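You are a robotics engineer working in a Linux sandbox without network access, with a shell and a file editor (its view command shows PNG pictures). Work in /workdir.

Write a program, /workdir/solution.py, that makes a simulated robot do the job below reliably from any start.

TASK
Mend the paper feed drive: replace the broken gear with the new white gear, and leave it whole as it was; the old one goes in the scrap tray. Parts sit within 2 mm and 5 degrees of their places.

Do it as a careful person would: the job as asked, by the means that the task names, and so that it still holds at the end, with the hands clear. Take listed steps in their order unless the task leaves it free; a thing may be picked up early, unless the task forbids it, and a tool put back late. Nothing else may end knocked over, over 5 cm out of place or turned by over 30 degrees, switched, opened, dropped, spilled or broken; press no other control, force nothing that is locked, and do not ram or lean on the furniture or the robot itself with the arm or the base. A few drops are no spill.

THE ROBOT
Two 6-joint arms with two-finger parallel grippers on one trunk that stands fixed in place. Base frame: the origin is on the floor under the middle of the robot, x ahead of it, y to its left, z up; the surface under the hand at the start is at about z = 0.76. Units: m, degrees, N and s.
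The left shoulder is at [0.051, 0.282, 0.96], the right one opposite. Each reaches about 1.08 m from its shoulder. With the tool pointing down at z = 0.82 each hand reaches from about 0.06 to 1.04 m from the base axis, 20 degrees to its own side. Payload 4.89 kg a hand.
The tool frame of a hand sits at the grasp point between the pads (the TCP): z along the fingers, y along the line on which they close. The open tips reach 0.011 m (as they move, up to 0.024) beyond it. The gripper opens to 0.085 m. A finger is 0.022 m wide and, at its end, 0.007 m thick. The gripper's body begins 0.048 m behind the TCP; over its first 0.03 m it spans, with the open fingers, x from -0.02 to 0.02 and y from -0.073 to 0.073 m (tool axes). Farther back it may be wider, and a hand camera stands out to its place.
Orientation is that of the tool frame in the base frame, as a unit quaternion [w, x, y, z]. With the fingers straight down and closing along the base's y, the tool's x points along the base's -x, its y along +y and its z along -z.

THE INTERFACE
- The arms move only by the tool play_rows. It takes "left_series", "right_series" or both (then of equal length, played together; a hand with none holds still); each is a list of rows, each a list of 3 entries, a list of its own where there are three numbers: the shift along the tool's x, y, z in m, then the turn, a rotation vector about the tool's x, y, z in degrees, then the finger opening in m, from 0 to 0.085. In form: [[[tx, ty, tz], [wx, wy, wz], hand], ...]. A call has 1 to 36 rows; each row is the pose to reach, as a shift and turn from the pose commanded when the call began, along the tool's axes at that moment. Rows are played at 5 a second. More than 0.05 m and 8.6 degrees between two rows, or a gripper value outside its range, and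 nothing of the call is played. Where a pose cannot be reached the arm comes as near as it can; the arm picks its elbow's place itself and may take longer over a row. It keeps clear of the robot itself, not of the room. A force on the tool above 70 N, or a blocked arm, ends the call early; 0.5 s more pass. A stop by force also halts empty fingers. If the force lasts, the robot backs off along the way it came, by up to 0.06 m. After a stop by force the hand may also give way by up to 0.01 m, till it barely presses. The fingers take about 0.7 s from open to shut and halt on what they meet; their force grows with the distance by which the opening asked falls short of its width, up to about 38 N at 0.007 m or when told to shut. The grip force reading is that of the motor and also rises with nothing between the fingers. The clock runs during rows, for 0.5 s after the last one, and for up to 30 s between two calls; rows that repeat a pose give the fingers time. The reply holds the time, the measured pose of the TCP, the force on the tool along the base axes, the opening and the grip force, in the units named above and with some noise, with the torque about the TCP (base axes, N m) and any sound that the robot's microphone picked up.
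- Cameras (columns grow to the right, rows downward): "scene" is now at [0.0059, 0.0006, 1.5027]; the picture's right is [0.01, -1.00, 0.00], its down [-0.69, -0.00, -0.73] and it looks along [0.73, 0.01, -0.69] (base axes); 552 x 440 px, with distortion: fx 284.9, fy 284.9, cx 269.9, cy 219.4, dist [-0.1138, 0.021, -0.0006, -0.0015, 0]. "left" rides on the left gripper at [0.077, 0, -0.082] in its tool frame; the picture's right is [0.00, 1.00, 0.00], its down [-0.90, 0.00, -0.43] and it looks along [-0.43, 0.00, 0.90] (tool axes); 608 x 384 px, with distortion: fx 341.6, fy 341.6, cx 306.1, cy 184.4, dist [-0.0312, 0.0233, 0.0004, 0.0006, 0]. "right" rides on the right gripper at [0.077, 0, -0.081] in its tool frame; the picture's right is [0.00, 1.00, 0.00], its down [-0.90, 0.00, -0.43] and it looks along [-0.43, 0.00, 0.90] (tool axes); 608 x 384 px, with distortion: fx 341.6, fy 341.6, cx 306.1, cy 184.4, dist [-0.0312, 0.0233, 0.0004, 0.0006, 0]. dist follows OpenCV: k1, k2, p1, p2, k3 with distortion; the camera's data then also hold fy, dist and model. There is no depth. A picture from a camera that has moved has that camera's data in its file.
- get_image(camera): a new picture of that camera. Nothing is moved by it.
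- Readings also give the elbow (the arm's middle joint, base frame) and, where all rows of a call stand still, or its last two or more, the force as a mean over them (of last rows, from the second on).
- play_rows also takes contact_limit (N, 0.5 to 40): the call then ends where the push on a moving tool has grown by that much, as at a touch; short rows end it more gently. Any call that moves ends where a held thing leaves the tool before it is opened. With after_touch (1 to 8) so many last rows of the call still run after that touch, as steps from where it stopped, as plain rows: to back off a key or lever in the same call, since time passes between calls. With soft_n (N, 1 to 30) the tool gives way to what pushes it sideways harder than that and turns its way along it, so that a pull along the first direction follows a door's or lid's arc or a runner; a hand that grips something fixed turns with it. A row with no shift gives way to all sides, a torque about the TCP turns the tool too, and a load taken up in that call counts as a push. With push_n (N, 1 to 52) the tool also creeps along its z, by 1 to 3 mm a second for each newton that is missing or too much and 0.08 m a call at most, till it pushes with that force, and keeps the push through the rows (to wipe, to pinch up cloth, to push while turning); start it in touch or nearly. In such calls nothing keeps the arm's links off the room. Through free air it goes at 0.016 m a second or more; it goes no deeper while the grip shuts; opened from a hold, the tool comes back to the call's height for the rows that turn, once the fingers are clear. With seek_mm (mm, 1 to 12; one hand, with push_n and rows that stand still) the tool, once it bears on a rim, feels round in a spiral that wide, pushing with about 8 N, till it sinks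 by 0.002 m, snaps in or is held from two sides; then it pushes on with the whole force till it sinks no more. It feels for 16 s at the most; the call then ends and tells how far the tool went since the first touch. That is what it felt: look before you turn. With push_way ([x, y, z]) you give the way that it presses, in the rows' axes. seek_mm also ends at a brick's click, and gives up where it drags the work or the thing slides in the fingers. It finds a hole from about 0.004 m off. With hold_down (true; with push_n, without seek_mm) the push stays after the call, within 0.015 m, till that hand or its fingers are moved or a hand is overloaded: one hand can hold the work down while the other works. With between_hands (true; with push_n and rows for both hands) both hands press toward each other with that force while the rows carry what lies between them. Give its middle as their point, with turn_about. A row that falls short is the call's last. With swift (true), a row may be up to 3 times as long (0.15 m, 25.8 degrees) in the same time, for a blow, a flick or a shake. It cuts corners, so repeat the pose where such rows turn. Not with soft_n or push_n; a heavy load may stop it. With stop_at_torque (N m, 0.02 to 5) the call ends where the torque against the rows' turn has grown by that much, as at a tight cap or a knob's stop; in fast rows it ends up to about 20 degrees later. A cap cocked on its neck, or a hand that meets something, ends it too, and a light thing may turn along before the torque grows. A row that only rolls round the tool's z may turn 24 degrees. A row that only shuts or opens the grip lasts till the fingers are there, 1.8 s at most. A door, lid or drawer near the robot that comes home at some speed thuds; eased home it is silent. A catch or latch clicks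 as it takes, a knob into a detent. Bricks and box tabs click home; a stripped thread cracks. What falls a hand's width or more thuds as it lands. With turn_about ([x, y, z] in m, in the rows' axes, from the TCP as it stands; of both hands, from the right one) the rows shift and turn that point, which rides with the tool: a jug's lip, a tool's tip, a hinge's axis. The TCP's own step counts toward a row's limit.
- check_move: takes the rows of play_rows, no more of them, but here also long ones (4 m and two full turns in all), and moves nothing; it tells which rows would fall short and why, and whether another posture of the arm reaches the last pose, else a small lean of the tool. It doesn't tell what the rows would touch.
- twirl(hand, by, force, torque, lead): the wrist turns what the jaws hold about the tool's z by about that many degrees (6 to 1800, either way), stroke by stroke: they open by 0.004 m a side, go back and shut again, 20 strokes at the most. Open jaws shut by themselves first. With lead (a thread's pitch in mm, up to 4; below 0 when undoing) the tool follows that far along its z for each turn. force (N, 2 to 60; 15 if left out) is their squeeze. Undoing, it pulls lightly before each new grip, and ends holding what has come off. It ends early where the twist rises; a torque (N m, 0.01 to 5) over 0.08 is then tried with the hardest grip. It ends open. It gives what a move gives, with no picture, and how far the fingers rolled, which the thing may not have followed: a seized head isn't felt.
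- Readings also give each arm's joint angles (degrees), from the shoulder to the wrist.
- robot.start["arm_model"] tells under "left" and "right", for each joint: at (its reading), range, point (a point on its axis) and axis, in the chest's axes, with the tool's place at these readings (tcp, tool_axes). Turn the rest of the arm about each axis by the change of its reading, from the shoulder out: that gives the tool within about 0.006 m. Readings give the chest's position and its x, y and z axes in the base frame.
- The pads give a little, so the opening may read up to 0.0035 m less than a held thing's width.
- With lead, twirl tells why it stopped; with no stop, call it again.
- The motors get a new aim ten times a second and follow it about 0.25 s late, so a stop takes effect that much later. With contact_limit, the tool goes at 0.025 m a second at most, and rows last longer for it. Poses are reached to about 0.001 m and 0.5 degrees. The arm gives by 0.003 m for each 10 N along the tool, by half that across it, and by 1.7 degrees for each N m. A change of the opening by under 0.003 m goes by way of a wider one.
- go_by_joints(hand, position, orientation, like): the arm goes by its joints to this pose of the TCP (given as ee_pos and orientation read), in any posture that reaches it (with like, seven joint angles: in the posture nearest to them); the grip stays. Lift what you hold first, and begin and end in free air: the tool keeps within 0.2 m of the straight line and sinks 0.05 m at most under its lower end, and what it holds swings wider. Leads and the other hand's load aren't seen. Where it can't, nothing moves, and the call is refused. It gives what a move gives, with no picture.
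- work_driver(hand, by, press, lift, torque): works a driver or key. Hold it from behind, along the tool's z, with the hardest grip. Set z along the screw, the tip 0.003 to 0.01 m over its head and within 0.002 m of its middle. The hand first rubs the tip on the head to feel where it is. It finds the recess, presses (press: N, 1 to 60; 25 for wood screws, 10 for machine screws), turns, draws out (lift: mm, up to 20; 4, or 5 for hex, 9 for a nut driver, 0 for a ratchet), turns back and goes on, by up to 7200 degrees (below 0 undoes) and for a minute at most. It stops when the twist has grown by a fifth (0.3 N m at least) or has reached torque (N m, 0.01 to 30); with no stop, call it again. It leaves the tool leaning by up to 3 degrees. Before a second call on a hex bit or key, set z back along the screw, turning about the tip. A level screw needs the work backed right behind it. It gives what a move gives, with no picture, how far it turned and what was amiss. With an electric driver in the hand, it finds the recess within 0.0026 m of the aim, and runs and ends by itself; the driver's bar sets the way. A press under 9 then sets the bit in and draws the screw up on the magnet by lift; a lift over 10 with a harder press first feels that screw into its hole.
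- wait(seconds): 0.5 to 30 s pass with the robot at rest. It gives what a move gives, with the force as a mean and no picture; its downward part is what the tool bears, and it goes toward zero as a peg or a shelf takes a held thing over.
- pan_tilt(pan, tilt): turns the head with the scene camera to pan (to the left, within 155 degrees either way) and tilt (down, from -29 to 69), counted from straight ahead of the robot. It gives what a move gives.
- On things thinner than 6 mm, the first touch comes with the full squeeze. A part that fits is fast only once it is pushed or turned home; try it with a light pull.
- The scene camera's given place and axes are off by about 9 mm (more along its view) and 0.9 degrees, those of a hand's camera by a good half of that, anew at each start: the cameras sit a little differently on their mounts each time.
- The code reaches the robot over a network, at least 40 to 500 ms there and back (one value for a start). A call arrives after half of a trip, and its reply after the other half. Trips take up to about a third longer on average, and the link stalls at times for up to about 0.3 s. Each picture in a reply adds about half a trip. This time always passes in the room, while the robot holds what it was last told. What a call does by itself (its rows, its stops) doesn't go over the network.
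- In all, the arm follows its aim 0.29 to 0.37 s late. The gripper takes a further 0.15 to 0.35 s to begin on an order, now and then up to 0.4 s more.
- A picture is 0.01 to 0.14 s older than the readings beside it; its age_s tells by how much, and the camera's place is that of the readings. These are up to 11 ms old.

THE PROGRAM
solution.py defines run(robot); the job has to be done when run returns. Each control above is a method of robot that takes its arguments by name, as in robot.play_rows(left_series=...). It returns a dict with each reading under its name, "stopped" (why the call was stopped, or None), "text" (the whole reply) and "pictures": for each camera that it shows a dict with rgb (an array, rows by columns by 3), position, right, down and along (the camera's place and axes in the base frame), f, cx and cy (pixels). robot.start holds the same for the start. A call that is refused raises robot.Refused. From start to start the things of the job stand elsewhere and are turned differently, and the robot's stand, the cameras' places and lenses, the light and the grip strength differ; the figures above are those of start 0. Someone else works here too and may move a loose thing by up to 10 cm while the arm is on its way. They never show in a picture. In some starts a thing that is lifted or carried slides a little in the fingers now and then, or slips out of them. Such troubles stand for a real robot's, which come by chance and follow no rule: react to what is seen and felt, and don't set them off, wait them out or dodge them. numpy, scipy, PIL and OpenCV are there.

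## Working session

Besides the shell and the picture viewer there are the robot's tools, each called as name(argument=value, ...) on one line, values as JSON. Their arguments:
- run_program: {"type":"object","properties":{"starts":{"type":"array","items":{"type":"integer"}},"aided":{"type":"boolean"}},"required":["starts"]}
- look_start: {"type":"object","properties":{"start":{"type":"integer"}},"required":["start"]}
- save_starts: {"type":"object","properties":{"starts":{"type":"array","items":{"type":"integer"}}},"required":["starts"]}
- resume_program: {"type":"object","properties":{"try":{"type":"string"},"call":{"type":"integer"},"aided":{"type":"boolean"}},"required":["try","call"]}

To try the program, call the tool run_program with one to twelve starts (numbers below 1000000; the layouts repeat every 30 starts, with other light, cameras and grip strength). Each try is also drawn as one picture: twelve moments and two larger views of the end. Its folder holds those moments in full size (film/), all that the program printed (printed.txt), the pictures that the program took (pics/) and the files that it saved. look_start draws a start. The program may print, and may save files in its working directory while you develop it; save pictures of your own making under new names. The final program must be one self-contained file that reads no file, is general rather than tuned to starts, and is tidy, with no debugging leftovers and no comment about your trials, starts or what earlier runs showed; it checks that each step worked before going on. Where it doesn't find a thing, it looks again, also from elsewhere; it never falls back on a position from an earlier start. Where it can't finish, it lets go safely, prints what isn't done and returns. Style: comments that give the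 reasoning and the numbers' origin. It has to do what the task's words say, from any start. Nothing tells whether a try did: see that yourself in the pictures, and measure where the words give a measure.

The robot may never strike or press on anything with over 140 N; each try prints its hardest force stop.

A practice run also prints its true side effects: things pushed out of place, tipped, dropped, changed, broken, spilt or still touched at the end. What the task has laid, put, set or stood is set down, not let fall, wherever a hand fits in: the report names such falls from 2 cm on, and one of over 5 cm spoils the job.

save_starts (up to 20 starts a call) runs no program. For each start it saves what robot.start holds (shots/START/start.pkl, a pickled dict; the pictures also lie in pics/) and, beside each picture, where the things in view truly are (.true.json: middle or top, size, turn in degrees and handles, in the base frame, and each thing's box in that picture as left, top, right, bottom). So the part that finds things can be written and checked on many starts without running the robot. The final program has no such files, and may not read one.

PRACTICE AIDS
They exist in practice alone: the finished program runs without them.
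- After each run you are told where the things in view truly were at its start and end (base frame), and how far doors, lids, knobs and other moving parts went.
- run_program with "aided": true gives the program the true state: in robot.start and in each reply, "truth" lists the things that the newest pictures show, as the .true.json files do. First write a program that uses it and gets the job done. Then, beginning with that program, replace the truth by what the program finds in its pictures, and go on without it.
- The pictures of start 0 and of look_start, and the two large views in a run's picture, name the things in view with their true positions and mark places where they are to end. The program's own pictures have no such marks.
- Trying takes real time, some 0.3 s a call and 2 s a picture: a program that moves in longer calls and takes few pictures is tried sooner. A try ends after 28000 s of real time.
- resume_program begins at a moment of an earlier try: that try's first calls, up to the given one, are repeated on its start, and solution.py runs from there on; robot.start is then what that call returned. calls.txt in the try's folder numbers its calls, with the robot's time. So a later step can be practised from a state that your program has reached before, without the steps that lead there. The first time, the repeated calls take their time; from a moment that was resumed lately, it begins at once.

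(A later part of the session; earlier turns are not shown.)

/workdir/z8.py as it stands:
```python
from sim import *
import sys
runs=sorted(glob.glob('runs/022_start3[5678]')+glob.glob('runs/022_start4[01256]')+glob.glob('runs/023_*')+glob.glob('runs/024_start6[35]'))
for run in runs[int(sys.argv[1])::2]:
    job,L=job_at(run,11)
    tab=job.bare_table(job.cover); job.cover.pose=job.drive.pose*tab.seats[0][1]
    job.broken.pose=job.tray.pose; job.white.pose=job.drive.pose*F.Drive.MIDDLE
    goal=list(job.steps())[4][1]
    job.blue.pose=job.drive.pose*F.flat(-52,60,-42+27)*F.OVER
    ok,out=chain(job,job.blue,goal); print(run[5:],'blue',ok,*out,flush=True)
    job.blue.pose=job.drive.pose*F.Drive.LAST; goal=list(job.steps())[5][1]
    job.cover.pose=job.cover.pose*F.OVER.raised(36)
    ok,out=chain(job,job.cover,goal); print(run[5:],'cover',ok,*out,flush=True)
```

```bash
cd /workdir && sed -i 's/F.flat(-52,30,-42+27)/F.flat(-52,60,-42+27)/' z8.py; (python3 z8.py 0 > z8a.txt & python3 z8.py 1 > z8b.txt; wait); cat z8a.txt z8b.txt | sed -E 's/roll-?0 //g;  s/ight|eft//g; s/w(54\/67|44\/57|39\/52) //g'
```

```text
022_start35 blue True [r h0 lean40 rho-140 rest 70 2.3s] [r h90 lean0 rho0 rest 0 0.7s]
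022_start35 cover True [r h90 lean20 rho-160 rest 90 0.6s] [r h-90 lean-65 rho25 rest 0 0.5s]
022_start37 blue True [r h-0 lean40 rho-140 rest 70 2.4s] [r h90 lean15 rho15 rest 0 1.6s]
022_start37 cover True [r h90 lean20 rho-160 rest 90 0.8s] [r h90 lean35 rho-55 rest 0 1.1s] [r h90 lean20 rho20 rest 0 0.7s]
022_start40 blue True [r h0 lean40 rho-140 rest 70 2.1s] [r h90 lean0 rho0 rest 0 0.7s]
022_start40 cover True [r h90 lean30 rho-150 rest 90 0.6s] [r h-90 lean-65 rho25 rest 0 0.5s]
022_start42 blue False [none 15.7s]
022_start42 cover True [r h90 lean20 rho-160 rest 90 0.7s] [r h-90 lean-70 rho20 rest 0 0.6s]
022_start46 blue True [r h0 lean40 rho-140 rest 70 2.3s] [r h90 lean0 rho0 rest 0 0.8s]
022_start46 cover True [r h90 lean20 rho-160 rest 90 0.8s] [r h90 lean35 rho-55 rest 0 0.7s] [r h90 lean-0 rho0 rest 0 0.5s]
023_start1 blue True [r h-0 lean40 rho-140 rest 70 1.9s] [r h90 lean0 rho0 rest 0 0.6s]
023_start1 cover True [r h-90 lean20 rho-160 rest 90 0.6s] [l h90 lean-60 rho30 rest 0 0.4s]
023_start39 blue True [r h-0 lean0 rho-180 w9/22 rest 180 5.4s] [r h90 lean40 rho-140 rest 70 1.6s] [r h90 lean0 rho0 rest 0 0.6s]
023_start39 cover True [r h90 lean20 rho-160 rest 90 0.5s] [r h90 lean35 rho-55 rest 0 0.7s] [r h90 lean-0 rho0 rest 0 0.5s]
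023_start44 blue True [r h-0 lean40 rho-140 rest 70 1.6s] [r h90 lean0 rho0 rest 0 0.6s]
023_start44 cover True [r h90 lean25 rho-155 rest 90 0.5s] [r h90 lean35 rho-55 rest 0 0.6s] [r h90 lean-0 rho0 rest 0 0.4s]
024_start65 blue True [r h0 lean40 rho-140 rest 70 1.8s] [r h90 lean0 rho0 rest 0 0.6s]
024_start65 cover True [r h90 lean20 rho-160 rest 90 0.5s] [r h-90 lean-65 rho25 rest 0 0.4s]
022_start36 blue True [r h0 lean40 rho-140 rest 70 2.1s] [r h90 lean0 rho0 rest 0 0.8s]
022_start36 cover True [r h90 lean20 rho-160 rest 90 0.8s] [r h90 lean35 rho-55 rest 0 1.0s] [r h90 lean5 rho5 rest 0 0.7s]
022_start38 blue True [r h-0 lean40 rho-140 rest 70 2.3s] [r h90 lean0 rho0 rest 0 0.8s]
022_start38 cover True [r h-90 lean20 rho-160 rest 90 0.7s] [l h90 lean-60 rho30 rest 0 0.6s]
022_start41 blue True [r h-0 lean40 rho-140 rest 70 2.1s] [r h90 lean0 rho0 rest 0 0.7s]
022_start41 cover True [r h90 lean20 rho-160 rest 90 0.6s] [r h90 lean35 rho-55 rest 0 0.7s] [r h90 lean0 rho0 rest 0 0.6s]
022_start45 blue True [r h0 lean40 rho-140 rest 70 1.9s] [r h90 lean0 rho0 rest 0 0.7s]
022_start45 cover True [r h90 lean20 rho-160 rest 90 0.6s] [r h-90 lean-60 rho30 rest 0 0.5s]
023_start0 blue True [r h-0 lean40 rho-140 rest 70 2.5s] [r h90 lean0 rho0 rest 0 0.7s]
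023_start0 cover True [r h90 lean20 rho-160 rest 90 0.6s] [r h90 lean35 rho-55 rest 0 0.8s] [r h90 lean-0 rho0 rest 0 0.9s]
023_start2 blue True [r h0 lean40 rho-140 rest 70 2.1s] [r h90 lean0 rho0 rest 0 0.7s]
023_start2 cover True [r h90 lean20 rho-160 rest 90 1.1s] [r h90 lean35 rho-55 rest 0 0.9s] [r h90 lean-0 rho0 rest 0 0.7s]
023_start43 blue True [r h0 lean40 rho-140 rest 70 1.9s] [r h90 lean15 rho15 rest 0 1.5s]
023_start43 cover True [r h90 lean20 rho-160 rest 90 0.9s] [r h90 lean35 rho-55 rest 0 0.9s] [r h90 lean25 rho25 rest 0 0.5s]
024_start63 blue True [r h-0 lean-0 rho-180 rest 180 8.8s] [r h45 lean40 rho-140 rest 70 1.9s] [r h90 lean0 rho0 rest 0 0.7s]
024_start63 cover True [r h90 lean20 rho-160 rest 90 0.5s] [r h90 lean35 rho-55 rest 0 0.7s] [r h90 lean5 rho5 rest 0 0.5s]
```

```bash
cd /workdir && ls && cat build.sh && wc -l s1_core.py s2_things.py s3_arm.py s4_job.py s9_debug.py s9_drop.py && cat s9_drop.py
```

```text
ba.py
build.sh
data.py
data2.py
dim1.py
dim2.py
dim3.py
dim4.py
dim5.py
dim6.py
e1.py
e2.py
e3.py
e4.py
e5.py
e6.py
e7.py
e8.py
edit.py
final.py
job_aided.py
lib.py
m0.npy
m1.npy
m_core.py
mk.sh
mont.py
mounts.pkl
o1.py
old
p1.py
p2.py
p3.py
p4.py
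p5.py
p6.py
p7.py
p8.py
pics
pose0.pkl
reach.py
runs
s1_core.py
s2_things.py
s3_arm.py
s4_job.py
s9_debug.py
s9_drop.py
shots
show.py
sim.py
solution.py
start0
stats1.py
t1.py
t_34.py
t_39.py
t_all.py
t_board.py
t_cal.py
t_cast.py
t_cov.py
t_cov2.py
t_cov3.py
t_cover.py
t_find.py
t_gear.py
t_gear2.py
t_gl.py
t_hunt.py
t_hunt2.py
t_side.py
tab.py
v_bench.py
v_core.py
v_cover.py
v_drive.py
v_gear.py
v_gear2.py
vis.py
vis2.py
z1.py
z2.py
z4.py
z5.py
z6.py
z7.py
z8.py
z8a.txt
z8b.txt
z9.py
#!/bin/bash
cd /workdir; cat s1_core.py s2_things.py > vis2.py; cat s1_core.py s2_things.py s3_arm.py s4_job.py > final.py
cat final.py "$@" > solution.py; python3 -c "import solution"
  413 s1_core.py
  382 s2_things.py
  104 s3_arm.py
  455 s4_job.py
   60 s9_debug.py
   21 s9_drop.py
 1435 total

# simulated slips: the fingers open for a moment on the way
DROP=dict(rng=None,done=set(),step=0)
CHANCE=[0.0,0.4,0.3,0.4,0.4,0.5]
_travel=Job.travel; _bring=Job.bring
def bring(self,part,goal):
    if DROP['rng'] is None: DROP['rng']=np.random.default_rng(int(abs(self.board.pose.p[0])*1e7))
    DROP['armed']=DROP['rng'].random()<CHANCE[DROP['step']]
    _bring(self,part,goal); DROP['step']+=1
def travel(self,goal,opening=85):
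    arm=self.arm
    if arm.load and DROP['armed']:
        DROP['armed']=False; rng=DROP['rng']; part=arm.load
        way=between(arm.aim,goal,10); _travel(self,way[int(rng.uniform(*WHERE)*(len(way)-1))])
        arm.load=None; arm.opening=85; d=unit((goal.p-arm.aim.p)*(1,1,0))
        arm.move(Pose(arm.aim.p+d*0.03*rng.uniform(0,1)+UP*0.035,arm.aim.R),step=5,rest=2)
        part.lost=True; part.pose=part.pose.at_height_of(Pose(TABLE_Z*UP)); arm.look(); dbg('## DROP',part.name,ps(part.pose),{k:v for k,v in TRUTH[NAMES[part.name]].items() if k in('centre','tilt','yaw')})
        raise Setback('dropped')
    _travel(self,goal,opening)
WHERE=(0,1)
Job.travel=travel; Job.bring=bring
```

```bash
cd /workdir && cat s4_job.py
```

```text
# ---------------------------------------------------------------- the job

HOVER = 44  # mm above a seat: 14 over the tallest shaft, and near enough to make out the teeth
SURE = 0.5  # share of its edges that a part must show; wrong fits stay below that
# Table points to look at, the likeliest first: together they cover all that the arms reach.
LOOKOUTS = [(0.8, 0.3), (0.82, 0), (0.8, -0.3), (0.9, 0.1), (0.9, -0.1), (0.65, 0.15), (0.65, -0.15),
            (0.8, 0.5), (0.8, -0.5)]


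class Goal(namedtuple("Goal", "support seats leeway pin push click", defaults=[0, 4, ""])):
    """Where a part is to go: any of the `seats`, given as (cost, pose in the support's frame).

    `leeway` is how far it may be off: sideways and in height (mm), and in tilt (degrees); `pin` is the
    height of the shaft or posts that it slides down, `push` the force and `click` the sound that seat it."""

    def holds(self, pose):
        gaps = [(self.support.pose * seat).inv() * pose for _, seat in self.seats]
        return any(np.all(np.abs([np.hypot(*gap.p[:2]) / MM, gap.p[2] / MM, gap.tilt]) < self.leeway) for gap in gaps)

    def grip_cost(self, part, grip):
        """A push through a slanting or off-centre grip would swing the part in the fingers."""
        if self.pin and (abs(lean_of(grip.pose)) > 36 or np.hypot(*grip.pose(UP * 0.02)[:2]) > 30 * MM):
            return np.inf
        return 0

    def seats_for(self, part, grip):
        return self.seats


class Stand(Goal):
    """Bare table. It takes a part in nearly any grip, so here grips are changed and parts turned over."""

    def grip_cost(self, part, grip):
        return np.inf if part.rest(grip) is None else abs(part.rest(grip)) / 3

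    def seats_for(self, part, grip):
        """As near to upright as the grip allows; the hand leans to the side, where it has most room."""
        tilted = Pose(R=turn(-grip.pose.R[:, 1], part.rest(grip)))
        points = tilted(part.outline)
        tilted.p -= (*points.mean(0)[:2], points[:, 2].min())
        ways = [flat(0, 0, 0, heading - heading_of(tilted * grip.pose)) * tilted for heading in (90, -90)]
        return [(cost, seat * way) for cost, seat in self.seats for way in ways]


def spun(cost, seat, extra=0):
    """A gear's seat at every turn; any but the given one costs `extra`."""
    return [(cost + extra * (spin != 0), seat * flat(0, 0, 0, spin)) for spin in Gear.spins]


def backed(tool, way=HOVER):
    return tool.nudged((0, 0, -way, 0, 0, 0))


class Job:
    def __init__(self, robot):
        self.arms = [Arm(robot, "left"), Arm(robot, "right")]
        self.arm = self.arms[1]
        self.supports = self.drive, self.board, self.tray = Drive(), Board(), Tray()
        self.parts = self.cover, self.blue, self.broken, self.white = (
            Cover(), Gear("blue gear", BLUE, 56, 13.2, 18, 27),
            Gear("broken gear", BEIGE, 50, 6.8, 11.7, 22), Gear("white gear", WHITE, 50, 6.8, 11.7, 22))
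        self.overviews = []

    # ------------------------------------------------------------ getting about

    def columns(self, without=None, floor=0):
        """All that is known to stand on the table, which counts as `floor` mm higher than it is."""
        things = [thing for thing in self.supports + self.parts if thing.pose and thing is not without]
        columns = np.array([column(Pose(UP * TABLE_Z), 2000, 2000, 0, floor)]
                           + [each for thing in things for each in thing.columns()])
        # A lost part may lie on top of anything.
        columns[1:, -1] += 45 * MM * any(part.lost for part in self.parts)
        return columns

    def travel(self, goal, opening=85):
        """To the goal, over whatever is in the way. A load goes low and slowly, so that a fall is short."""
        arm = self.arm
        step, floor = (20, 32) if arm.load else (40, 70)
        way, points = [arm.aim] + between(arm.aim, goal, step), arm.points(opening)
        columns = self.columns(arm.load, floor)
        needs = np.array([rise(pose(points), columns, 15, 14) for pose in way])
        along = np.array([np.hypot(*(pose.p - arm.aim.p)[:2]) / MM for pose in way])
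        lifts = np.max(needs - np.abs(along[:, None] - along), axis=1)
        arm.opening = 0 if arm.load else opening
        if not arm.move(*map(Pose.raised, way, lifts), goal, step=1.2 * step, rest=2):
            raise Setback(f"the {arm.side} arm did not get through")

    def park(self):
        self.travel(Pose((0.5, 0.5 * self.arm.sign, 1.08), downward(0)))

    def use(self, arm):
        """Only one arm is over the table at a time."""
        if arm is not self.arm:
            self.park()
            self.arm = arm

    def viewpoint(self, arm, point, distance, heading):
        """A pose from which the arm's camera looks at the point, with the least lean; None if there is none."""
        columns = self.columns(arm.load, (point[2] - TABLE_Z) / MM + 30)
        for lean in range(0, 45, 5):
            R = downward(heading * arm.sign, lean)
            tool = Pose(point - R @ CAMERA(UP * distance), R)
            tool = tool.raised(rise(tool(arm.points(85)), columns, 25, 20))
            if arm.reaches(tool):
                return tool
        return None

    def views(self, arm, point, distance, headings):
        """Views of the point from those headings that the arm can reach."""
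        views = []
        for tool in filter(None, [self.viewpoint(arm, point, distance, heading) for heading in headings]):
            self.use(arm)
            self.travel(tool)
            views.append(arm.look())
        return views

    def look_at(self, point, distance, headings=(0,)):
        """The same, by the arm that reaches more of them."""
        arms = [self.arm] + [arm for arm in self.arms if arm is not self.arm and not self.arm.load]
        arm = max(arms, key=lambda arm: sum(bool(self.viewpoint(arm, point, distance, each)) for each in headings))
        return self.views(arm, point, distance, headings)

    def look_around(self, near):
        """One view after another: round the pose `near` first, then all over the table."""
        for point in ([near.p[:2]] if near else []) + LOOKOUTS:
            yield from self.look_at(np.array([*point, TABLE_Z]), 0.36)

    # ------------------------------------------------------------ finding things

    def survey(self):
        """Find drive, board and tray; the drive's parts are at their seats, the white gear on a peg."""
        for arm, points in zip(self.arms, (LOOKOUTS[:2], LOOKOUTS[2:3])):
            views = [view for point in points for view in self.views(arm, np.array([*point, TABLE_Z]), 0.5, [0])]
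            if not self.drive.pose:
                self.locate(self.drive, views)
                for part, seat in ((self.cover, Pose()), (self.blue, Drive.LAST), (self.broken, Drive.MIDDLE)):
                    part.pose = self.drive.pose * seat
            self.calibrate(arm)
            for view in views:
                view.remount(arm.mount)
            self.overviews += views
        self.locate(self.tray, self.overviews)
        view = self.locate(self.board, self.overviews)
        whiteness, pegs = view.coloured(WHITE), [self.board.pose * peg for peg in Board.PEGS]
        self.white.pose = max(pegs, key=lambda peg: view.sample(view.project(peg(circle(12, 12))), whiteness).sum())

    def locate(self, support, views=()):
        """Find a support, in the views at hand or in new ones; a doubtful find gets a closer look."""
        def spot(views):
            return best([(None, 0, None)] + [(*support.spot(view), view) for view in views])

        more = self.look_around(support.pose)
        while views is not None:
            pose, score, view = spot(views)
            if 0.4 < score < support.sure:
                pose, score, view = spot(self.look_at(pose.p, 0.28))
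            if score >= support.sure:
                self.shift(support, pose)
                return view
            views = next(([view] for view in more), None)
        raise Stuck(f"the {support.name} is not to be seen")

    def shift(self, support, pose):
        """Take a support's new pose, turned as little as its symmetry allows; what stands on it goes along."""
        if support.pose:
            turned = pose.yaw - support.pose.yaw
            pose = pose * flat(0, 0, 0, wrap(turned, support.symmetry) - turned)
            for part in self.parts:
                if part.pose and part is not self.arm.load and support.bears(part):
                    part.pose = pose * support.pose.inv() * part.pose
        support.pose = pose

    def calibrate(self, arm):
        """The camera's stated place is some 5 mm off, too much for a 4 mm shaft; the drive serves as a gauge."""
        for headings in ((0, -45, -90, -125), (-110, -70, -25, 20, 60)):
            views = self.views(arm, self.drive.pose.p, 0.19, headings)
            if len(views) > 1:
                mount, pose, share = self.drive.calibrate(views)
                if share > 0.6:
                    arm.mount = mount
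                    self.shift(self.drive, pose)
                    return
        raise Stuck(f"the {arm.side} camera cannot make out the drive")

    def find(self, part):
        """Look for a part that is not where it was: each thing like it gets a close look from three sides."""
        others = [other.pose for other in self.parts if other is not part]
        for view in self.look_around(part.pose):
            for guess in part.glimpses(view):
                views = self.look_at(guess.p, part.distance, (50, 0, -70))
                pose, share = part.identify(views, guess) if views else (None, 0)
                if share > SURE and not any(pose.near(other, 4, 181) for other in others):
                    part.pose, part.lost = pose, False
                    if part is self.cover and pose.tilt < 60 and not self.feels_roof():
                        part.pose = pose * OVER.raised(36)
                    return
        raise Stuck(f"the {part.name} is not to be seen")

    def feels_roof(self):
        """The clear cover looks the same upside down; but then shut fingers sink into it."""
        arm = self.arm
        tool = Pose(self.cover.pose((0, 0, 26 * MM)) - arm.aim.R[:, 2] * tip_reach(0) * MM, arm.aim.R)
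        self.travel(backed(tool), 0)
        free = arm.move(tool, step=2, contact_limit=3)
        arm.move(backed(tool), step=8)
        return not free

    # ------------------------------------------------------------ planning

    def bare_table(self, part):
        """The goal of standing free on the table, near the drive, with room for the fingers."""
        columns, seats = self.columns(part), []
        half_x, half_y = part.outline.max(0)[:2] / MM + (28, 15)
        patch = lattice(np.linspace(-half_x, half_x, 12), np.linspace(-half_y, half_y, 16), 1)
        masks = [view.coloured(TEAL) for view in self.overviews]
        for x, y in product(range(-210, 1, 15), range(-450, 451, 15)):
            seat = flat(x, y, -Drive.level)
            points = (self.drive.pose * seat)(patch)
            if not rise(points, columns, 4, 0):
                bare = np.max([view.sample(view.project(points), mask) for view, mask in zip(self.overviews, masks)], 0)
                if bare.mean() > 0.92:
                    cost = np.hypot(x, y) / 50 + 2 * bool(rise(points, columns, 18, 0))
                    seats.append((cost + 3 * self.arm.misses * RANDOM.random(), seat))
        return Stand(self.drive, sorted(seats, key=lambda seat: seat[0])[:60], (30, 12, 10))

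    def seat_for(self, arm, part, goal, grip, columns, heading, slack=0):
        """The cheapest of the goal's seats for a part in this grip, and its cost; turning the wrist costs."""
        choices, points = [], hand_points(grip.width, grip.opening)
        for cost, seat in goal.seats_for(part, grip):
            tool = goal.support.pose * seat * grip.pose
            choices.append((cost + abs(heading_of(tool) - heading) / 45 + self.strain(arm, tool), tool, seat))
        for cost, tool, seat in sorted(choices, key=lambda choice: choice[0]):
            if self.fits(arm, tool, points, columns, slack):
                return cost, seat
        return np.inf, None

    @staticmethod
    def strain(arm, tool):
        """A hand works best with its camera to its own side: that leaves it the most reach over the drive."""
        return abs(heading_of(tool) + 90 * arm.sign) / 90

    @staticmethod
    def fits(arm, tool, points, columns, slack=0):
        """Can the arm work at this pose without touching anything, and leave it both upward and backward?"""
        return (workable(lean_of(tool))
                and all(arm.reaches(pose, slack) for pose in (tool, tool.raised(HOVER), backed(tool)))
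                and not any(rise(backed(tool, way)(points), columns, 1.5 - slack / 2, 1 - slack) for way in (0, 22, 44)))

    def plan(self, part, goal, whim, slack):
        """The cheapest (arm, grip) that suits both ends, or None. `whim` adds chance to the costs."""
        columns, plan, least = self.columns(part), None, np.inf
        grips = [(cost + goal.grip_cost(part, grip), grip, part.pose * grip.pose) for cost, grip in part.grips()]
        choices = [(cost + 6 * (arm is not self.arm) + self.strain(arm, tool) + whim * RANDOM.random(), arm, grip, tool)
                   for cost, grip, tool in grips for arm in self.arms]
        for cost, arm, grip, tool in sorted(choices, key=lambda choice: choice[0]):
            if cost + min((seat[0] for seat in goal.seats), default=np.inf) >= least:
                break
            if self.fits(arm, tool, hand_points(grip.width, grip.opening), columns, slack):
                cost += self.seat_for(arm, part, goal, grip, columns, heading_of(tool))[0]
                if cost < least:
                    plan, least = (arm, grip), cost
        return plan

    # ------------------------------------------------------------ handling

    def bring(self, part, goal):
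        """Take the part to the goal and see it there, whatever goes amiss on the way."""
        set_down = False
        for attempt in range(16):
            try:
                if part.lost:
                    self.find(part)
                if set_down and goal.holds(part.pose):
                    return
                set_down = False
                if not self.arm.load:
                    self.take(part, goal, whim=attempt // 2)
                set_down = self.put(part, goal)
            except Setback as setback:
                print(f"Going on from a fresh look: {setback}.")
            except Stuck:
                if part.lost or self.arm.load or goal.click or not goal.holds(part.pose):
                    raise
                return  # It fell where it was to go, and cannot be gripped again.
        raise Stuck(f"the {part.name} would not go to its place")

    def take(self, part, goal, whim):
        """Where no grip suits the goal too, one will do for the table; the last resort is a tight one."""
        plan = None
        for slack in (0, 2):
            plan = plan or self.plan(part, goal, whim, slack) or self.plan(part, self.bare_table(part), whim, slack)
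        if not plan:
            raise Stuck(f"there is no way to grip the {part.name}")
        arm, grip = plan
        self.use(arm)
        self.travel(backed(part.pose * grip.pose), grip.opening)
        arm.align(3)
        expected = part.pose
        self.sight(part, part.standing)
        if part.lost or not part.pose.near(expected, 5, 5):
            raise Setback(f"the {part.name} has moved")
        tool = part.pose * grip.pose
        if arm.move(backed(tool), tool, step=5, contact_limit=10):
            arm.align(1.4)
            arm.spread(0)
        if abs(arm.width - grip.width) > 3.5 or arm.opening:
            arm.spread(grip.opening)
            arm.move(backed(arm.aim), step=8)
            part.lost = True
            raise Setback(f"the fingers did not get round the {part.name}")
        # The pads draw it to their middle. The first 12 mm are slow: the cover unsnaps, a gear leaves its mesh.
        grip.pose = Pose(arm.pose.inv()(part.pose.p) * (1, 0, 1), grip.pose.R.T).inv()
        arm.load, arm.grip, arm.misses = part, grip, 0
        clear = Pose(self.drive.way_out(part)) * arm.aim
        if not (arm.move(clear.raised(12), step=3, rest=0) and arm.move(clear.raised(HOVER), step=8)):
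            self.let_go()
            raise Setback(f"the {part.name} would not come up")

    def sight(self, part, measure):
        pose, share = measure(self.arm.look())
        part.pose, part.lost = (pose, False) if share > SURE else (part.pose, True)

    def check_grip(self):
        """See whether the load has slid in the fingers. Returns the view.

        A small difference is as likely to be the picture's error as the grip's, so it counts half."""
        arm, view = self.arm, self.arm.look()
        pose, share = arm.load.held(view)
        if share > SURE:
            step = arm.load.pose.step_to(pose)
            arm.load.pose = arm.load.pose.nudged(step / 2 if pose.near(arm.load.pose, 2.5, 2.5) else step)
            arm.grip.pose = arm.load.pose.inv() * arm.pose
        return view

    def put(self, part, goal):
        """Set the load down at the goal or, if this grip will not do, on the table. Returns whether at the goal."""
        arm, wanted = self.arm, goal
        seat = arm.misses < 2 and self.seat_for_load(goal)
        if not seat:
            goal = self.bare_table(part)
            seat = self.seat_for_load(goal)
        if not seat:
            raise Stuck(f"there is nowhere to set the {part.name} down")
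        self.travel((goal.support.pose * seat * arm.grip.pose).raised(HOVER))
        arm.align(3)
        view = self.check_grip()
        for gear in self.parts[1:]:
            view.hide(gear.pose(gear.outline))
        pose = goal.support.refine(view)
        if not pose:
            self.locate(goal.support)
            raise Setback(f"the {goal.support.name} has moved")
        self.shift(goal.support, pose)
        place = goal.support.pose * seat
        if not self.lower(place, goal):
            arm.misses += 1
            arm.move(arm.aim.raised(HOVER - (part.pose.p[2] - place.p[2]) / MM), step=5)
            raise Setback(f"the {part.name} did not go home")
        self.let_go()
        if goal.click:
            part.pose = place
        else:
            self.sight(part, part.placed)
        if part.pose.tilt < 2.5 and abs(part.pose.p[2] - place.p[2]) < 2 * MM:
            part.pose = flat(*part.pose.p / MM, part.pose.yaw).at_height_of(place)
        return goal is wanted

    def seat_for_load(self, goal):
        """The slack keeps a grip that is a little off its plan from ruling out the planned seat."""
        arm, part = self.arm, self.arm.load
        if goal.grip_cost(part, arm.grip) == np.inf:
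            return None
        return self.seat_for(arm, part, goal, arm.grip, self.columns(part), heading_of(arm.aim), 5)[1]

    def lower(self, place, goal):
        """Down by touch. Returns whether the load can be let go of there.

        What stops on top of its shaft or posts is felt into place, in a 4 mm spiral. A gear that is half
        way down its shaft slides the rest by itself, should the finger tips meet the plate first."""
        arm, part = self.arm, self.arm.load
        tool, arm.heard = place * arm.grip.pose, ""
        free = arm.move(tool.at_height_of(arm.aim), tool.raised(goal.pin + 5), step=4, rest=2, contact_limit=5)
        if free:
            arm.align(1 if goal.pin else 3)
            free = arm.move(tool.raised(goal.pin - 14), step=1.5, contact_limit=goal.push)
        if not goal.pin:
            return abs(arm.height_over(tool)) < goal.leeway[1]
        if not free and arm.height_over(tool) > goal.pin - 4:
            arm.move(rest=3, push_n=10, seek_mm=4, push_way=(-arm.aim.R[2]).tolist())
        if arm.height_over(tool) > 1 or goal.click not in arm.heard:
            arm.move(arm.aim.at_height_of(tool).raised(-goal.push / 2), step=3, contact_limit=1.5 * goal.push)
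        if goal.click:
            return goal.click in arm.heard or self.holds_fast()
        if abs(arm.height_over(tool)) > 2:
            self.check_grip()
        return goal.holds(part.pose.at_height_of(place)) and part.pose.p[2] - place.p[2] < goal.pin / 2 * MM

    def holds_fast(self):
        """A light pull: what has snapped in does not come along."""
        arm, seated = self.arm, self.arm.pose
        for _ in range(20):
            if arm.pull > 3 or arm.height_over(seated) > 2:
                break
            arm.move(arm.aim.raised(0.6), rest=2)
        return arm.pull > 3

    def let_go(self):
        arm, self.arm.load = self.arm, None
        arm.spread(arm.grip.opening)
        arm.move(backed(arm.aim), step=8, rest=2)

    # ------------------------------------------------------------ the repair

    def steps(self):
        """Each step as (part, goal); a goal is worked out only when its turn has come."""
        drive, exact = self.drive, (3, 2.5, 4)
        yield self.cover, self.bare_table(self.cover)
        pegs = [peg for peg in Board.PEGS if not (self.board.pose * peg).near(self.white.pose, 30, 181)]
        costs = [np.linalg.norm((self.board.pose * peg).p - drive.pose.p) / 0.1 for peg in pegs]
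        yield self.blue, Goal(self.board, sum(map(spun, costs, pegs), []), (5, 3, 5), 10, 6)
        yield self.broken, Goal(self.tray, spun(0, Pose()) + spun(0, OVER.raised(22)), (50, 25, 181))
        yield self.white, Goal(drive, spun(0, Drive.MIDDLE), exact, 24.5, 6)
        yield self.blue, Goal(drive, spun(0, Drive.LAST, extra=4), exact, 30, 6)
        yield self.cover, Goal(drive, [(0, Pose())], exact, 7, 15, "snap")

    def withdraw(self):
        """Hands clear. A part still in the fingers is set down first: on bare table, else right below."""
        part = self.arm.load
        try:
            if part:
                self.put(part, self.bare_table(part))
        except (Setback, Stuck):
            if self.arm.load:
                self.arm.move(self.arm.aim.raised((TABLE_Z - part.pose.p[2]) / MM - 12), step=3, contact_limit=4)
                self.let_go()
        self.park()


def run(robot):
    job = Job(robot)
    to_do = ["take the cover off", "take the blue gear off", "scrap the broken gear",
             "fit the white gear", "refit the blue gear", "refit the cover"]
    try:
        job.survey()
        for part, goal in job.steps():
            job.bring(part, goal)
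            print(f"Done: {to_do.pop(0)}.")
    except (Setback, Stuck, robot.Refused) as trouble:
        print(f"Stopping, because {trouble}. Not done: {', '.join(to_do)}.")
    try:
        job.withdraw()
    except (Setback, robot.Refused) as trouble:
        print(f"The hand is not clear of the bench, because {trouble}.")
```

```bash
cd /workdir && cat s1_core.py
```

```text
"""Mend the paper feed drive.

As the leaflet shows: the cover comes off, then the blue gear, which overlaps the broken one; the
broken gear goes to the scrap tray, the white gear onto its shaft, and blue gear and cover go back.

Things are found by fitting small models to the hand cameras' pictures. Their sizes (in mm) and
colours are measured on the parts; places always come from this run's pictures. Every transfer is
one loop: see the part, plan a grip that clears its neighbours, take it, measure it in the fingers,
set it down by touch, and see that it is there. Whatever goes amiss leads back into that loop.
"""
from collections import namedtuple
from dataclasses import dataclass
from itertools import product

import cv2
import numpy as np
from scipy.spatial.transform import Rotation

MM = 0.001
UP = np.array([0.0, 0.0, 1.0])
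TABLE_Z = 0.76
RANDOM = np.random.default_rng(0)


# ---------------------------------------------------------------- geometry

def turn(axis, degrees):
    return Rotation.from_rotvec(np.radians(degrees) * np.asarray(axis, float)).as_matrix()


def unit(v):
    return v / np.maximum(np.linalg.norm(v, axis=-1, keepdims=True), 1e-12)


def wrap(angle, period=360.0):
    return (angle + period / 2) % period - period / 2


def angle_between(a, b):
    return np.degrees(np.arccos(np.clip(a @ b, -1, 1)))


class Pose:
    """A frame: a * b chains two frames, pose(points) maps points out of it."""

    def __init__(self, p=(0, 0, 0), R=np.eye(3)):
        self.p, self.R = np.array(p, float), np.array(R, float)

    def __mul__(self, other):
        return Pose(self(other.p), self.R @ other.R)

    def __call__(self, points):
        return np.asarray(points, float) @ self.R.T + self.p

    def inv(self):
        return Pose(-self.R.T @ self.p, self.R.T)

    def raised(self, millimetres):
        return Pose(self.p + UP * millimetres * MM, self.R)

    def at_height_of(self, other):
        return self.raised((other.p[2] - self.p[2]) / MM)

    def nudged(self, step):
        """Shifted by step[:3] (mm) and turned by step[3:] (degrees), along its own axes."""
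        step = np.asarray(step, float)
        return self * Pose(step[:3] * MM, Rotation.from_rotvec(step[3:], degrees=True).as_matrix())

    def step_to(self, other):
        gap = self.inv() * other
        return np.r_[gap.p / MM, Rotation.from_matrix(gap.R).as_rotvec(degrees=True)]

    def near(self, other, millimetres, degrees):
        step = self.step_to(other)
        return np.linalg.norm(step[:3]) < millimetres and np.linalg.norm(step[3:]) < degrees

    def scatter(self, steps, points):
        """The points as each of many nudged poses would map them: steps x points x 3."""
        spins = Rotation.from_rotvec(steps[:, 3:], degrees=True).as_matrix()
        return points @ (self.R @ spins).swapaxes(1, 2) + self(steps[:, None, :3] * MM)

    @property
    def yaw(self):
        return np.degrees(np.arctan2(self.R[1, 0], self.R[0, 0]))

    @property
    def tilt(self):
        return angle_between(self.R[:, 2], UP)


def flat(x, y, z, yaw=0.0):
    """An upright frame, given in mm and degrees."""
    return Pose(np.array([x, y, z]) * MM, turn(UP, yaw))


OVER = Pose(R=turn((1, 0, 0), 180))


def lattice(xs, ys, zs):
    return np.stack(np.meshgrid(xs, ys, zs, indexing="ij"), -1).reshape(-1, 3) * MM


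def circle(radius, z, count=24):
    a = np.arange(count) * 2 * np.pi / count
    return np.column_stack([radius * np.cos(a), radius * np.sin(a), np.full(count, z)]) * MM


# ---------------------------------------------------------------- the hand

# The hand camera in the tool frame as specified (its axes: right, down, along).
CAMERA = Pose((0.077, 0, -0.082), turn((0, 1, 0), -25.5) @ turn(UP, 90))


@dataclass
class Grip:
    """The tool's pose in a part's frame, the width between the pads, and the opening that frees it (mm)."""
    pose: Pose
    width: float
    opening: float


def downward(heading, lean=0.0, roll=0.0):
    """Fingers down; the camera looks toward `heading`, and so do the fingers, by `lean`. `roll` tips the pads' line."""
    return Rotation.from_euler("ZXY", (heading, roll, 180 - lean), degrees=True).as_matrix()


def heading_of(tool):
    return np.degrees(np.arctan2(-tool.R[0, 1], tool.R[1, 1]))


def lean_of(tool):
    return np.degrees(np.arctan2(-tool.R[2, 0], -tool.R[2, 2]))


def roll_of(tool):
    return 90 - angle_between(tool.R[:, 1], UP)


def workable(lean):
    """Leaning forward brings the camera down to the table, leaning back the wrist."""
    return -72 < wrap(lean) < 47


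def tip_reach(opening):
    """How far (mm) the finger tips stand beyond the TCP: 11 open, 24 shut, on an arc."""
    return 24 - 13 * (max(opening - 10, 0) / 75) ** 2


def finger_hulls(opening):
    """Pad and linkage of each finger as convex hulls in the tool frame."""
    y, z = opening / 2, tip_reach(opening)
    tip = lattice((-11, 11), (y, y + 7), z)
    root = lattice((-11, 11), (y, y + 16), (z - 45, z - 22))
    knuckle = lattice((-20, 20), (y + 2, 73), (-70, z - 50))
    return [np.vstack(part) * (1, side, 1) for part in ((tip, root), (root, knuckle)) for side in (1, -1)]


def hand_points(width, opening):
    """Points on the fingers, all the way from `opening` to `width`, and on body, camera and wrist."""
    z = tip_reach(width)
    finger = [lattice(np.linspace(-11, 11, 5), np.linspace(width / 2, opening / 2 + thick, 4), z - back)
              for back, thick in ((0, 7), (12, 9.5), (24, 12), (37, 14), (46, 31))]
    body, camera = lattice((-20, 0, 20), (20, 45, 73), (-48, -78)), lattice((55, 80, 104), (7, 22), (-64, -88, -112))
    half = np.vstack([*finger, body, camera, lattice((-45, 45), (15, 45), range(-90, -301, -30))])
    return np.vstack([half, half * (1, -1, 1)])


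# ---------------------------------------------------------------- pictures

def tint(rgb):
    """Log colour ratios and, weighted less, log brightness: light and cast only add to them."""
    r, g, b = np.moveaxis(np.log(np.asarray(rgb, np.float32) + 8), -1, 0)
    return np.stack([r - g, b - (r + g) / 2, 0.15 * (r + g + b)], -1)


def colour_cast(rgb):
    """A camera's cast, from a picture's nearly grey parts: floor, paper and metal."""
    pixels, cast = np.asarray(rgb, np.float32).reshape(-1, 3), np.ones(3, np.float32)
    for saturation in (0.25, 0.12):
        grey = pixels[(np.ptp(pixels / cast, axis=1) < saturation * pixels.max(1)) & (pixels.max(1) > 60)]
        if len(grey) > 1000:
            cast = np.median(grey / grey.mean(1, keepdims=True), axis=0)
    return cast


class View:
    """One hand-camera picture. `mount` corrects the camera's stated place on the hand, `cast` its colours."""

    def __init__(self, picture, opening, mount, cast):
        self.rgb = np.asarray(picture["rgb"], np.float32) / cast
        self.K = np.array([[picture["f"], 0, picture["cx"]],
                           [0, picture.get("fy", picture["f"]), picture["cy"]], [0, 0, 1]])
        self.dist = np.array(picture.get("dist", np.zeros(5)), float)
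        axes = np.column_stack([picture["right"], picture["down"], picture["along"]])
        self.stated = Pose(picture["position"], Rotation.from_matrix(axes).as_matrix())
        self.remount(mount)
        self.smooth, soft = cv2.GaussianBlur(self.rgb, (0, 0), 0.6), cv2.GaussianBlur(self.rgb, (0, 0), 1.5)
        self.hsv = cv2.cvtColor(soft, cv2.COLOR_RGB2HSV)
        self.seen = np.ones(self.rgb.shape[:2], np.float32)
        self.tints = np.dstack([tint(soft), self.seen])
        for hull in finger_hulls(opening):
            self.hide((self.camera * CAMERA.inv())(hull))

    def remount(self, mount):
        self.camera = self.stated.nudged(mount)

    def hide(self, points):
        """Leave out the part of the picture that these points span, and 4 pixels round it."""
        hull = cv2.convexHull(np.round(self.project(points)).astype(np.int32))
        cv2.fillConvexPoly(self.seen, hull, 0)
        cv2.polylines(self.seen, [hull], True, 0, 8)
        self.tints[..., 3], self.ridge_maps = self.seen, {}

    def project(self, points):
        q = (points - self.camera.p) @ self.camera.R
        depth = np.maximum(q[..., 2], 0.01)
        x, y = np.clip(q[..., 0] / depth, -2, 2), np.clip(q[..., 1] / depth, -2, 2)
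        k1, k2, p1, p2, k3 = self.dist
        r = x * x + y * y
        gain = 1 + r * (k1 + r * (k2 + r * k3))
        u = x * gain + 2 * p1 * x * y + p2 * (r + 2 * x * x)
        v = y * gain + 2 * p2 * x * y + p1 * (r + 2 * y * y)
        return np.stack([self.K[0, 0] * u + self.K[0, 2], self.K[1, 1] * v + self.K[1, 2]], -1)

    def on_level(self, pixels, z):
        """Where the rays through these pixels meet the height z (one for all, or one each)."""
        xy = cv2.undistortPoints(np.asarray(pixels, float).reshape(-1, 1, 2), self.K, self.dist)
        rays = np.column_stack([xy.reshape(-1, 2), np.ones(len(xy))]) @ self.camera.R.T
        return self.camera.p + rays * ((z - self.camera.p[2]) / np.minimum(rays[:, 2], -0.05))[:, None]

    def sample(self, pixels, image):
        count = pixels.size // 2
        grid = np.resize(pixels.astype(np.float32), (count // 1024 + 1, 1024, 2))
        values = cv2.remap(image, grid, None, cv2.INTER_LINEAR, borderMode=cv2.BORDER_CONSTANT)
        return values.reshape(-1, *image.shape[2:])[:count].reshape(pixels.shape[:-1] + image.shape[2:])

    def shows(self, pixels):
        return self.sample(pixels, self.seen) > 0.99

    def coloured(self, colour):
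        """1 where the picture has this colour: ranges of hue (degrees) and saturation, least value."""
        (first, last), (palest, fullest), darkest = colour
        hue, saturation, value = np.moveaxis(self.hsv, -1, 0)
        return self.seen * (((hue - first) % 360 <= last - first) & (saturation >= palest)
                            & (saturation <= fullest) & (value >= darkest))

    def patches(self, colour, z, areas):
        """The middles of the patches of a colour whose area (mm2), at the height z, is in range."""
        middles = []
        mask = self.coloured(colour).astype(np.uint8)
        for outline in cv2.findContours(mask, cv2.RETR_EXTERNAL, cv2.CHAIN_APPROX_SIMPLE)[0]:
            moments = cv2.moments((self.on_level(cv2.convexHull(outline), z)[:, :2] / MM).astype(np.float32))
            if areas[0] < moments["m00"] < areas[1]:
                middles.append(np.r_[np.array([moments["m10"], moments["m01"]]) / moments["m00"] * MM, z])
        return middles

    def ridges(self, width):
        """Edge map, smeared over `width` pixels, as (cos, sin) of twice the edge's normal.

        Faint and bold edges count nearly alike, so the clear cover shows; the broad slopes of
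        the table's sheen drop out in the difference of two blurs."""
        if width not in self.ridge_maps:
            image, seen = cv2.GaussianBlur(self.rgb, (0, 0), 1.0), self.seen[..., None]
            gx, gy = cv2.Sobel(image, -1, 1, 0) / 8, cv2.Sobel(image, -1, 0, 1) / 8
            xx, xy, yy = (gx * gx).sum(2), (gx * gy).sum(2), (gy * gy).sum(2)
            edge = seen * np.dstack([xx - yy, 2 * xy]) / (xx + yy + 6)[..., None]
            self.ridge_maps[width] = seen * (cv2.GaussianBlur(edge, (0, 0), width)
                                             - cv2.GaussianBlur(edge, (0, 0), 3 * width + 2))
        return self.ridge_maps[width]

    def roughness(self):
        """Near 1 where edges run every way within a few pixels, as on a row of teeth; 0 on plain edges."""
        gx, gy = cv2.Sobel(self.smooth, -1, 1, 0) / 8, cv2.Sobel(self.smooth, -1, 0, 1) / 8
        xx, xy, yy = (cv2.GaussianBlur(product.sum(2), (0, 0), 1.8) for product in (gx * gx, gx * gy, gy * gy))
        least = (xx + yy) / 2 - np.hypot((xx - yy) / 2, xy)
        return self.seen * least / (least + 12 + 0.05 * (xx + yy))


# ---------------------------------------------------------------- searching and fitting
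# A span or slack gives, for each of a pose's six steps, how far it may be off.
# An edge model gives, for a camera at `eye` (in the thing's own frame), rows of six numbers:
# a point on an edge and the edge's direction. A colour model's rows are a point and its tint.

def line(a, b, step=2.0):
    a, b = np.array(a, float), np.array(b, float)
    count = max(1, round(np.linalg.norm(b - a) / step))
    points = a + (b - a) * ((np.arange(count) + 0.5) / count)[:, None]
    return np.hstack([points * MM, np.tile(unit(b - a), (count, 1))])


def ring(radius, z, count):
    points = circle(radius, z, count)
    return np.hstack([points, unit(np.cross(UP, points))])


def rectangle(half_x, half_y, z, trim, step=2.0):
    """The four straight sides of a rectangle, `trim` short of its corners."""
    return np.vstack([line((s * half_x, trim - half_y, z), (s * half_x, half_y - trim, z), step) for s in (1, -1)]
                     + [line((trim - half_x, s * half_y, z), (half_x - trim, s * half_y, z), step) for s in (1, -1)])


def paint(rgb, *points):
    points = np.vstack([some[:, :3] for some in points])
    return np.hstack([points, np.tile(tint(rgb), (len(points), 1))])


def best(finds):
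    """Of (pose, score, ...) tuples, the one with the highest score."""
    return max(finds, key=lambda find: find[1])


def in_batches(score, steps):
    return np.concatenate([score(some) for some in np.array_split(steps, len(steps) // 1500 + 1)])


def search(score, pose, span, cell):
    """The best pose within the span: sample each cell a few times, then close in on the best.

    score(steps, stage) rates the nudged poses, more strictly from stage to stage.
    Returns the pose and its score."""
    span = np.array(span, float)
    count = int(np.clip(3 * np.prod(np.maximum(1, span / cell)), 600, 60000))
    steps, spread = RANDOM.uniform(-1, 1, (count, 6)) * span, np.minimum(span, cell)
    for stage in range(5):
        scores = in_batches(lambda some: score(some, stage), steps)
        kept = steps[np.argsort(-scores)[:24 >> stage]]
        steps = np.vstack([kept, np.repeat(kept, 480 // len(kept), axis=0)])
        steps[len(kept):] += RANDOM.normal(0, 0.6, steps[len(kept):].shape) * spread
        spread = spread * 0.6
    return pose.nudged(kept[0]), scores.max()


def colour_score(view, pose, steps, colours):
    """Correlation of the model's tints with the picture's, for each nudged pose."""
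    wanted = colours[:, 3:] - colours[:, 3:].mean(0)
    found, seen = np.split(view.sample(view.project(pose.scatter(steps, colours[:, :3])), view.tints), [3], axis=2)
    found = seen * (found - (seen * found).sum(1, keepdims=True) / (seen.sum(1, keepdims=True) + 1e-6))
    # The floor under the picture's variance keeps plain patches from scoring by their grain.
    variance = (found ** 2).sum((1, 2)) + 0.1 * (wanted ** 2).sum()
    return (found * wanted).sum((1, 2)) / np.sqrt(variance * (wanted ** 2).sum())


def search_colours(view, pose, colours, span):
    return search(lambda steps, _: colour_score(view, pose, steps, colours), pose, span, (2, 2, 2, 4, 4, 3))


def edge_score(view, pose, steps, edges, width):
    """How well the edges lie on edges in the picture, for each nudged pose."""
    ends = np.vstack([edges[:, :3], edges[:, :3] + 0.5 * MM * edges[:, 3:]])
    start, end = np.split(view.project(pose.scatter(steps, ends)), 2, axis=1)
    u, v = np.moveaxis(unit(end - start), -1, 0)
    found = view.sample(start, view.ridges(width))
    return np.mean(found[..., 0] * (v * v - u * u) - found[..., 1] * 2 * u * v, axis=1)


def search_edges(views, pose, model, span, width=4):
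    def score(steps, stage):
        eyes = [pose.nudged(steps[0] * (stage > 0)).inv()(view.camera.p) for view in views]
        return np.mean([edge_score(view, pose, steps, model(eye)[::1 if stage else 3], max(1, width >> stage))
                        for view, eye in zip(views, eyes)], axis=0)

    return search(score, pose, span, np.array((0.4, 0.4, 0.6, 0.6, 0.6, 0.4)) * width)


def find_edges(view, pose, model, reach, run):
    """For each model point, the colour step across its edge that is nearest and clearest.

    It looks `reach` pixels to either side and averages over `run` pixels along the edge. Returns
    the model points in view, their edge normals, the pixels found and a weight that grows from
    0 to 1 as the step rises out of the picture's grain."""
    edges = model(pose.inv()(view.camera.p))
    edges = edges[view.shows(view.project(pose(edges[:, :3])))]
    pixels = view.project(pose(edges[:, :3]))
    along = unit(view.project(pose(edges[:, :3] + 0.2 * MM * edges[:, 3:])) - pixels)
    normal = along[:, ::-1] * (1, -1)
    offsets = np.arange(-reach - 1, reach + 1.01, 0.5)
    grid = (pixels[:, None, None] + offsets[:, None, None] * normal[:, None, None]
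            + np.linspace(-run, run, 2 * int(np.ceil(run)) + 1)[:, None] * along[:, None, None])
    profile = view.sample(grid, view.smooth).mean(2)
    slope = np.linalg.norm(profile[:, 2:] - profile[:, :-2], axis=-1)
    left, mid, right, offsets = slope[:, :-2], slope[:, 1:-1], slope[:, 2:], offsets[2:-2]
    clear = mid / (mid + 6.0) * ((mid >= left) & (mid > right))
    pick = np.arange(len(clear)), np.argmax(clear * np.exp(-0.5 * (offsets / (0.7 * reach)) ** 2), axis=1)
    bend = np.minimum(left[pick] - 2 * mid[pick] + right[pick], -1e-6)
    offset = offsets[pick[1]] + np.clip(0.25 * (left[pick] - right[pick]) / bend, -0.25, 0.25)
    return edges[:, :3], normal, pixels + offset[:, None] * normal, clear[pick]


def misfit(views, pose, matches):
    return np.concatenate([np.sum((view.project(pose(points)) - found) * normal, axis=1)
                           for view, (points, normal, found, _) in zip(views, matches)])


def solve(residuals, matches, step, slack, scale):
    """Robust Gauss-Newton steps. Returns the step and the share of edges then met to 0.7 px."""
    free, weight = np.flatnonzero(slack), np.concatenate([match[3] for match in matches])
    prior, step = 1 / np.array(slack, float)[free] ** 2, step.copy()
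    for _ in range(3):
        error = residuals(step)
        slope = np.column_stack([residuals(step + 0.01 * np.eye(len(step))[i]) - error for i in free]) / 0.01
        # Neighbouring edge points share their errors, so each counts as if it were 1.5 px off.
        weighted = slope.T * (weight ** 2 / (1 + (error / scale) ** 2) / 1.5 ** 2)
        step[free] -= np.linalg.solve(weighted @ slope + np.diag(prior), weighted @ error + prior * step[free])
    return step, np.sum((np.abs(residuals(step)) < 0.7) & (weight > 0.3)) / max(len(weight), 40)


def fit(views, pose, model, slack, reaches=(3, 2, 1.5, 1.5), run=2.0):
    """Pull the model onto the pictures' edges. Returns the pose and the share of edges met."""
    step = np.zeros(6)
    for reach in reaches:
        matches = [find_edges(view, pose.nudged(step), model, reach, run) for view in views]
        step, share = solve(lambda step: misfit(views, pose.nudged(step), matches), matches, step, slack, reach / 4)
    return pose.nudged(step), share
```

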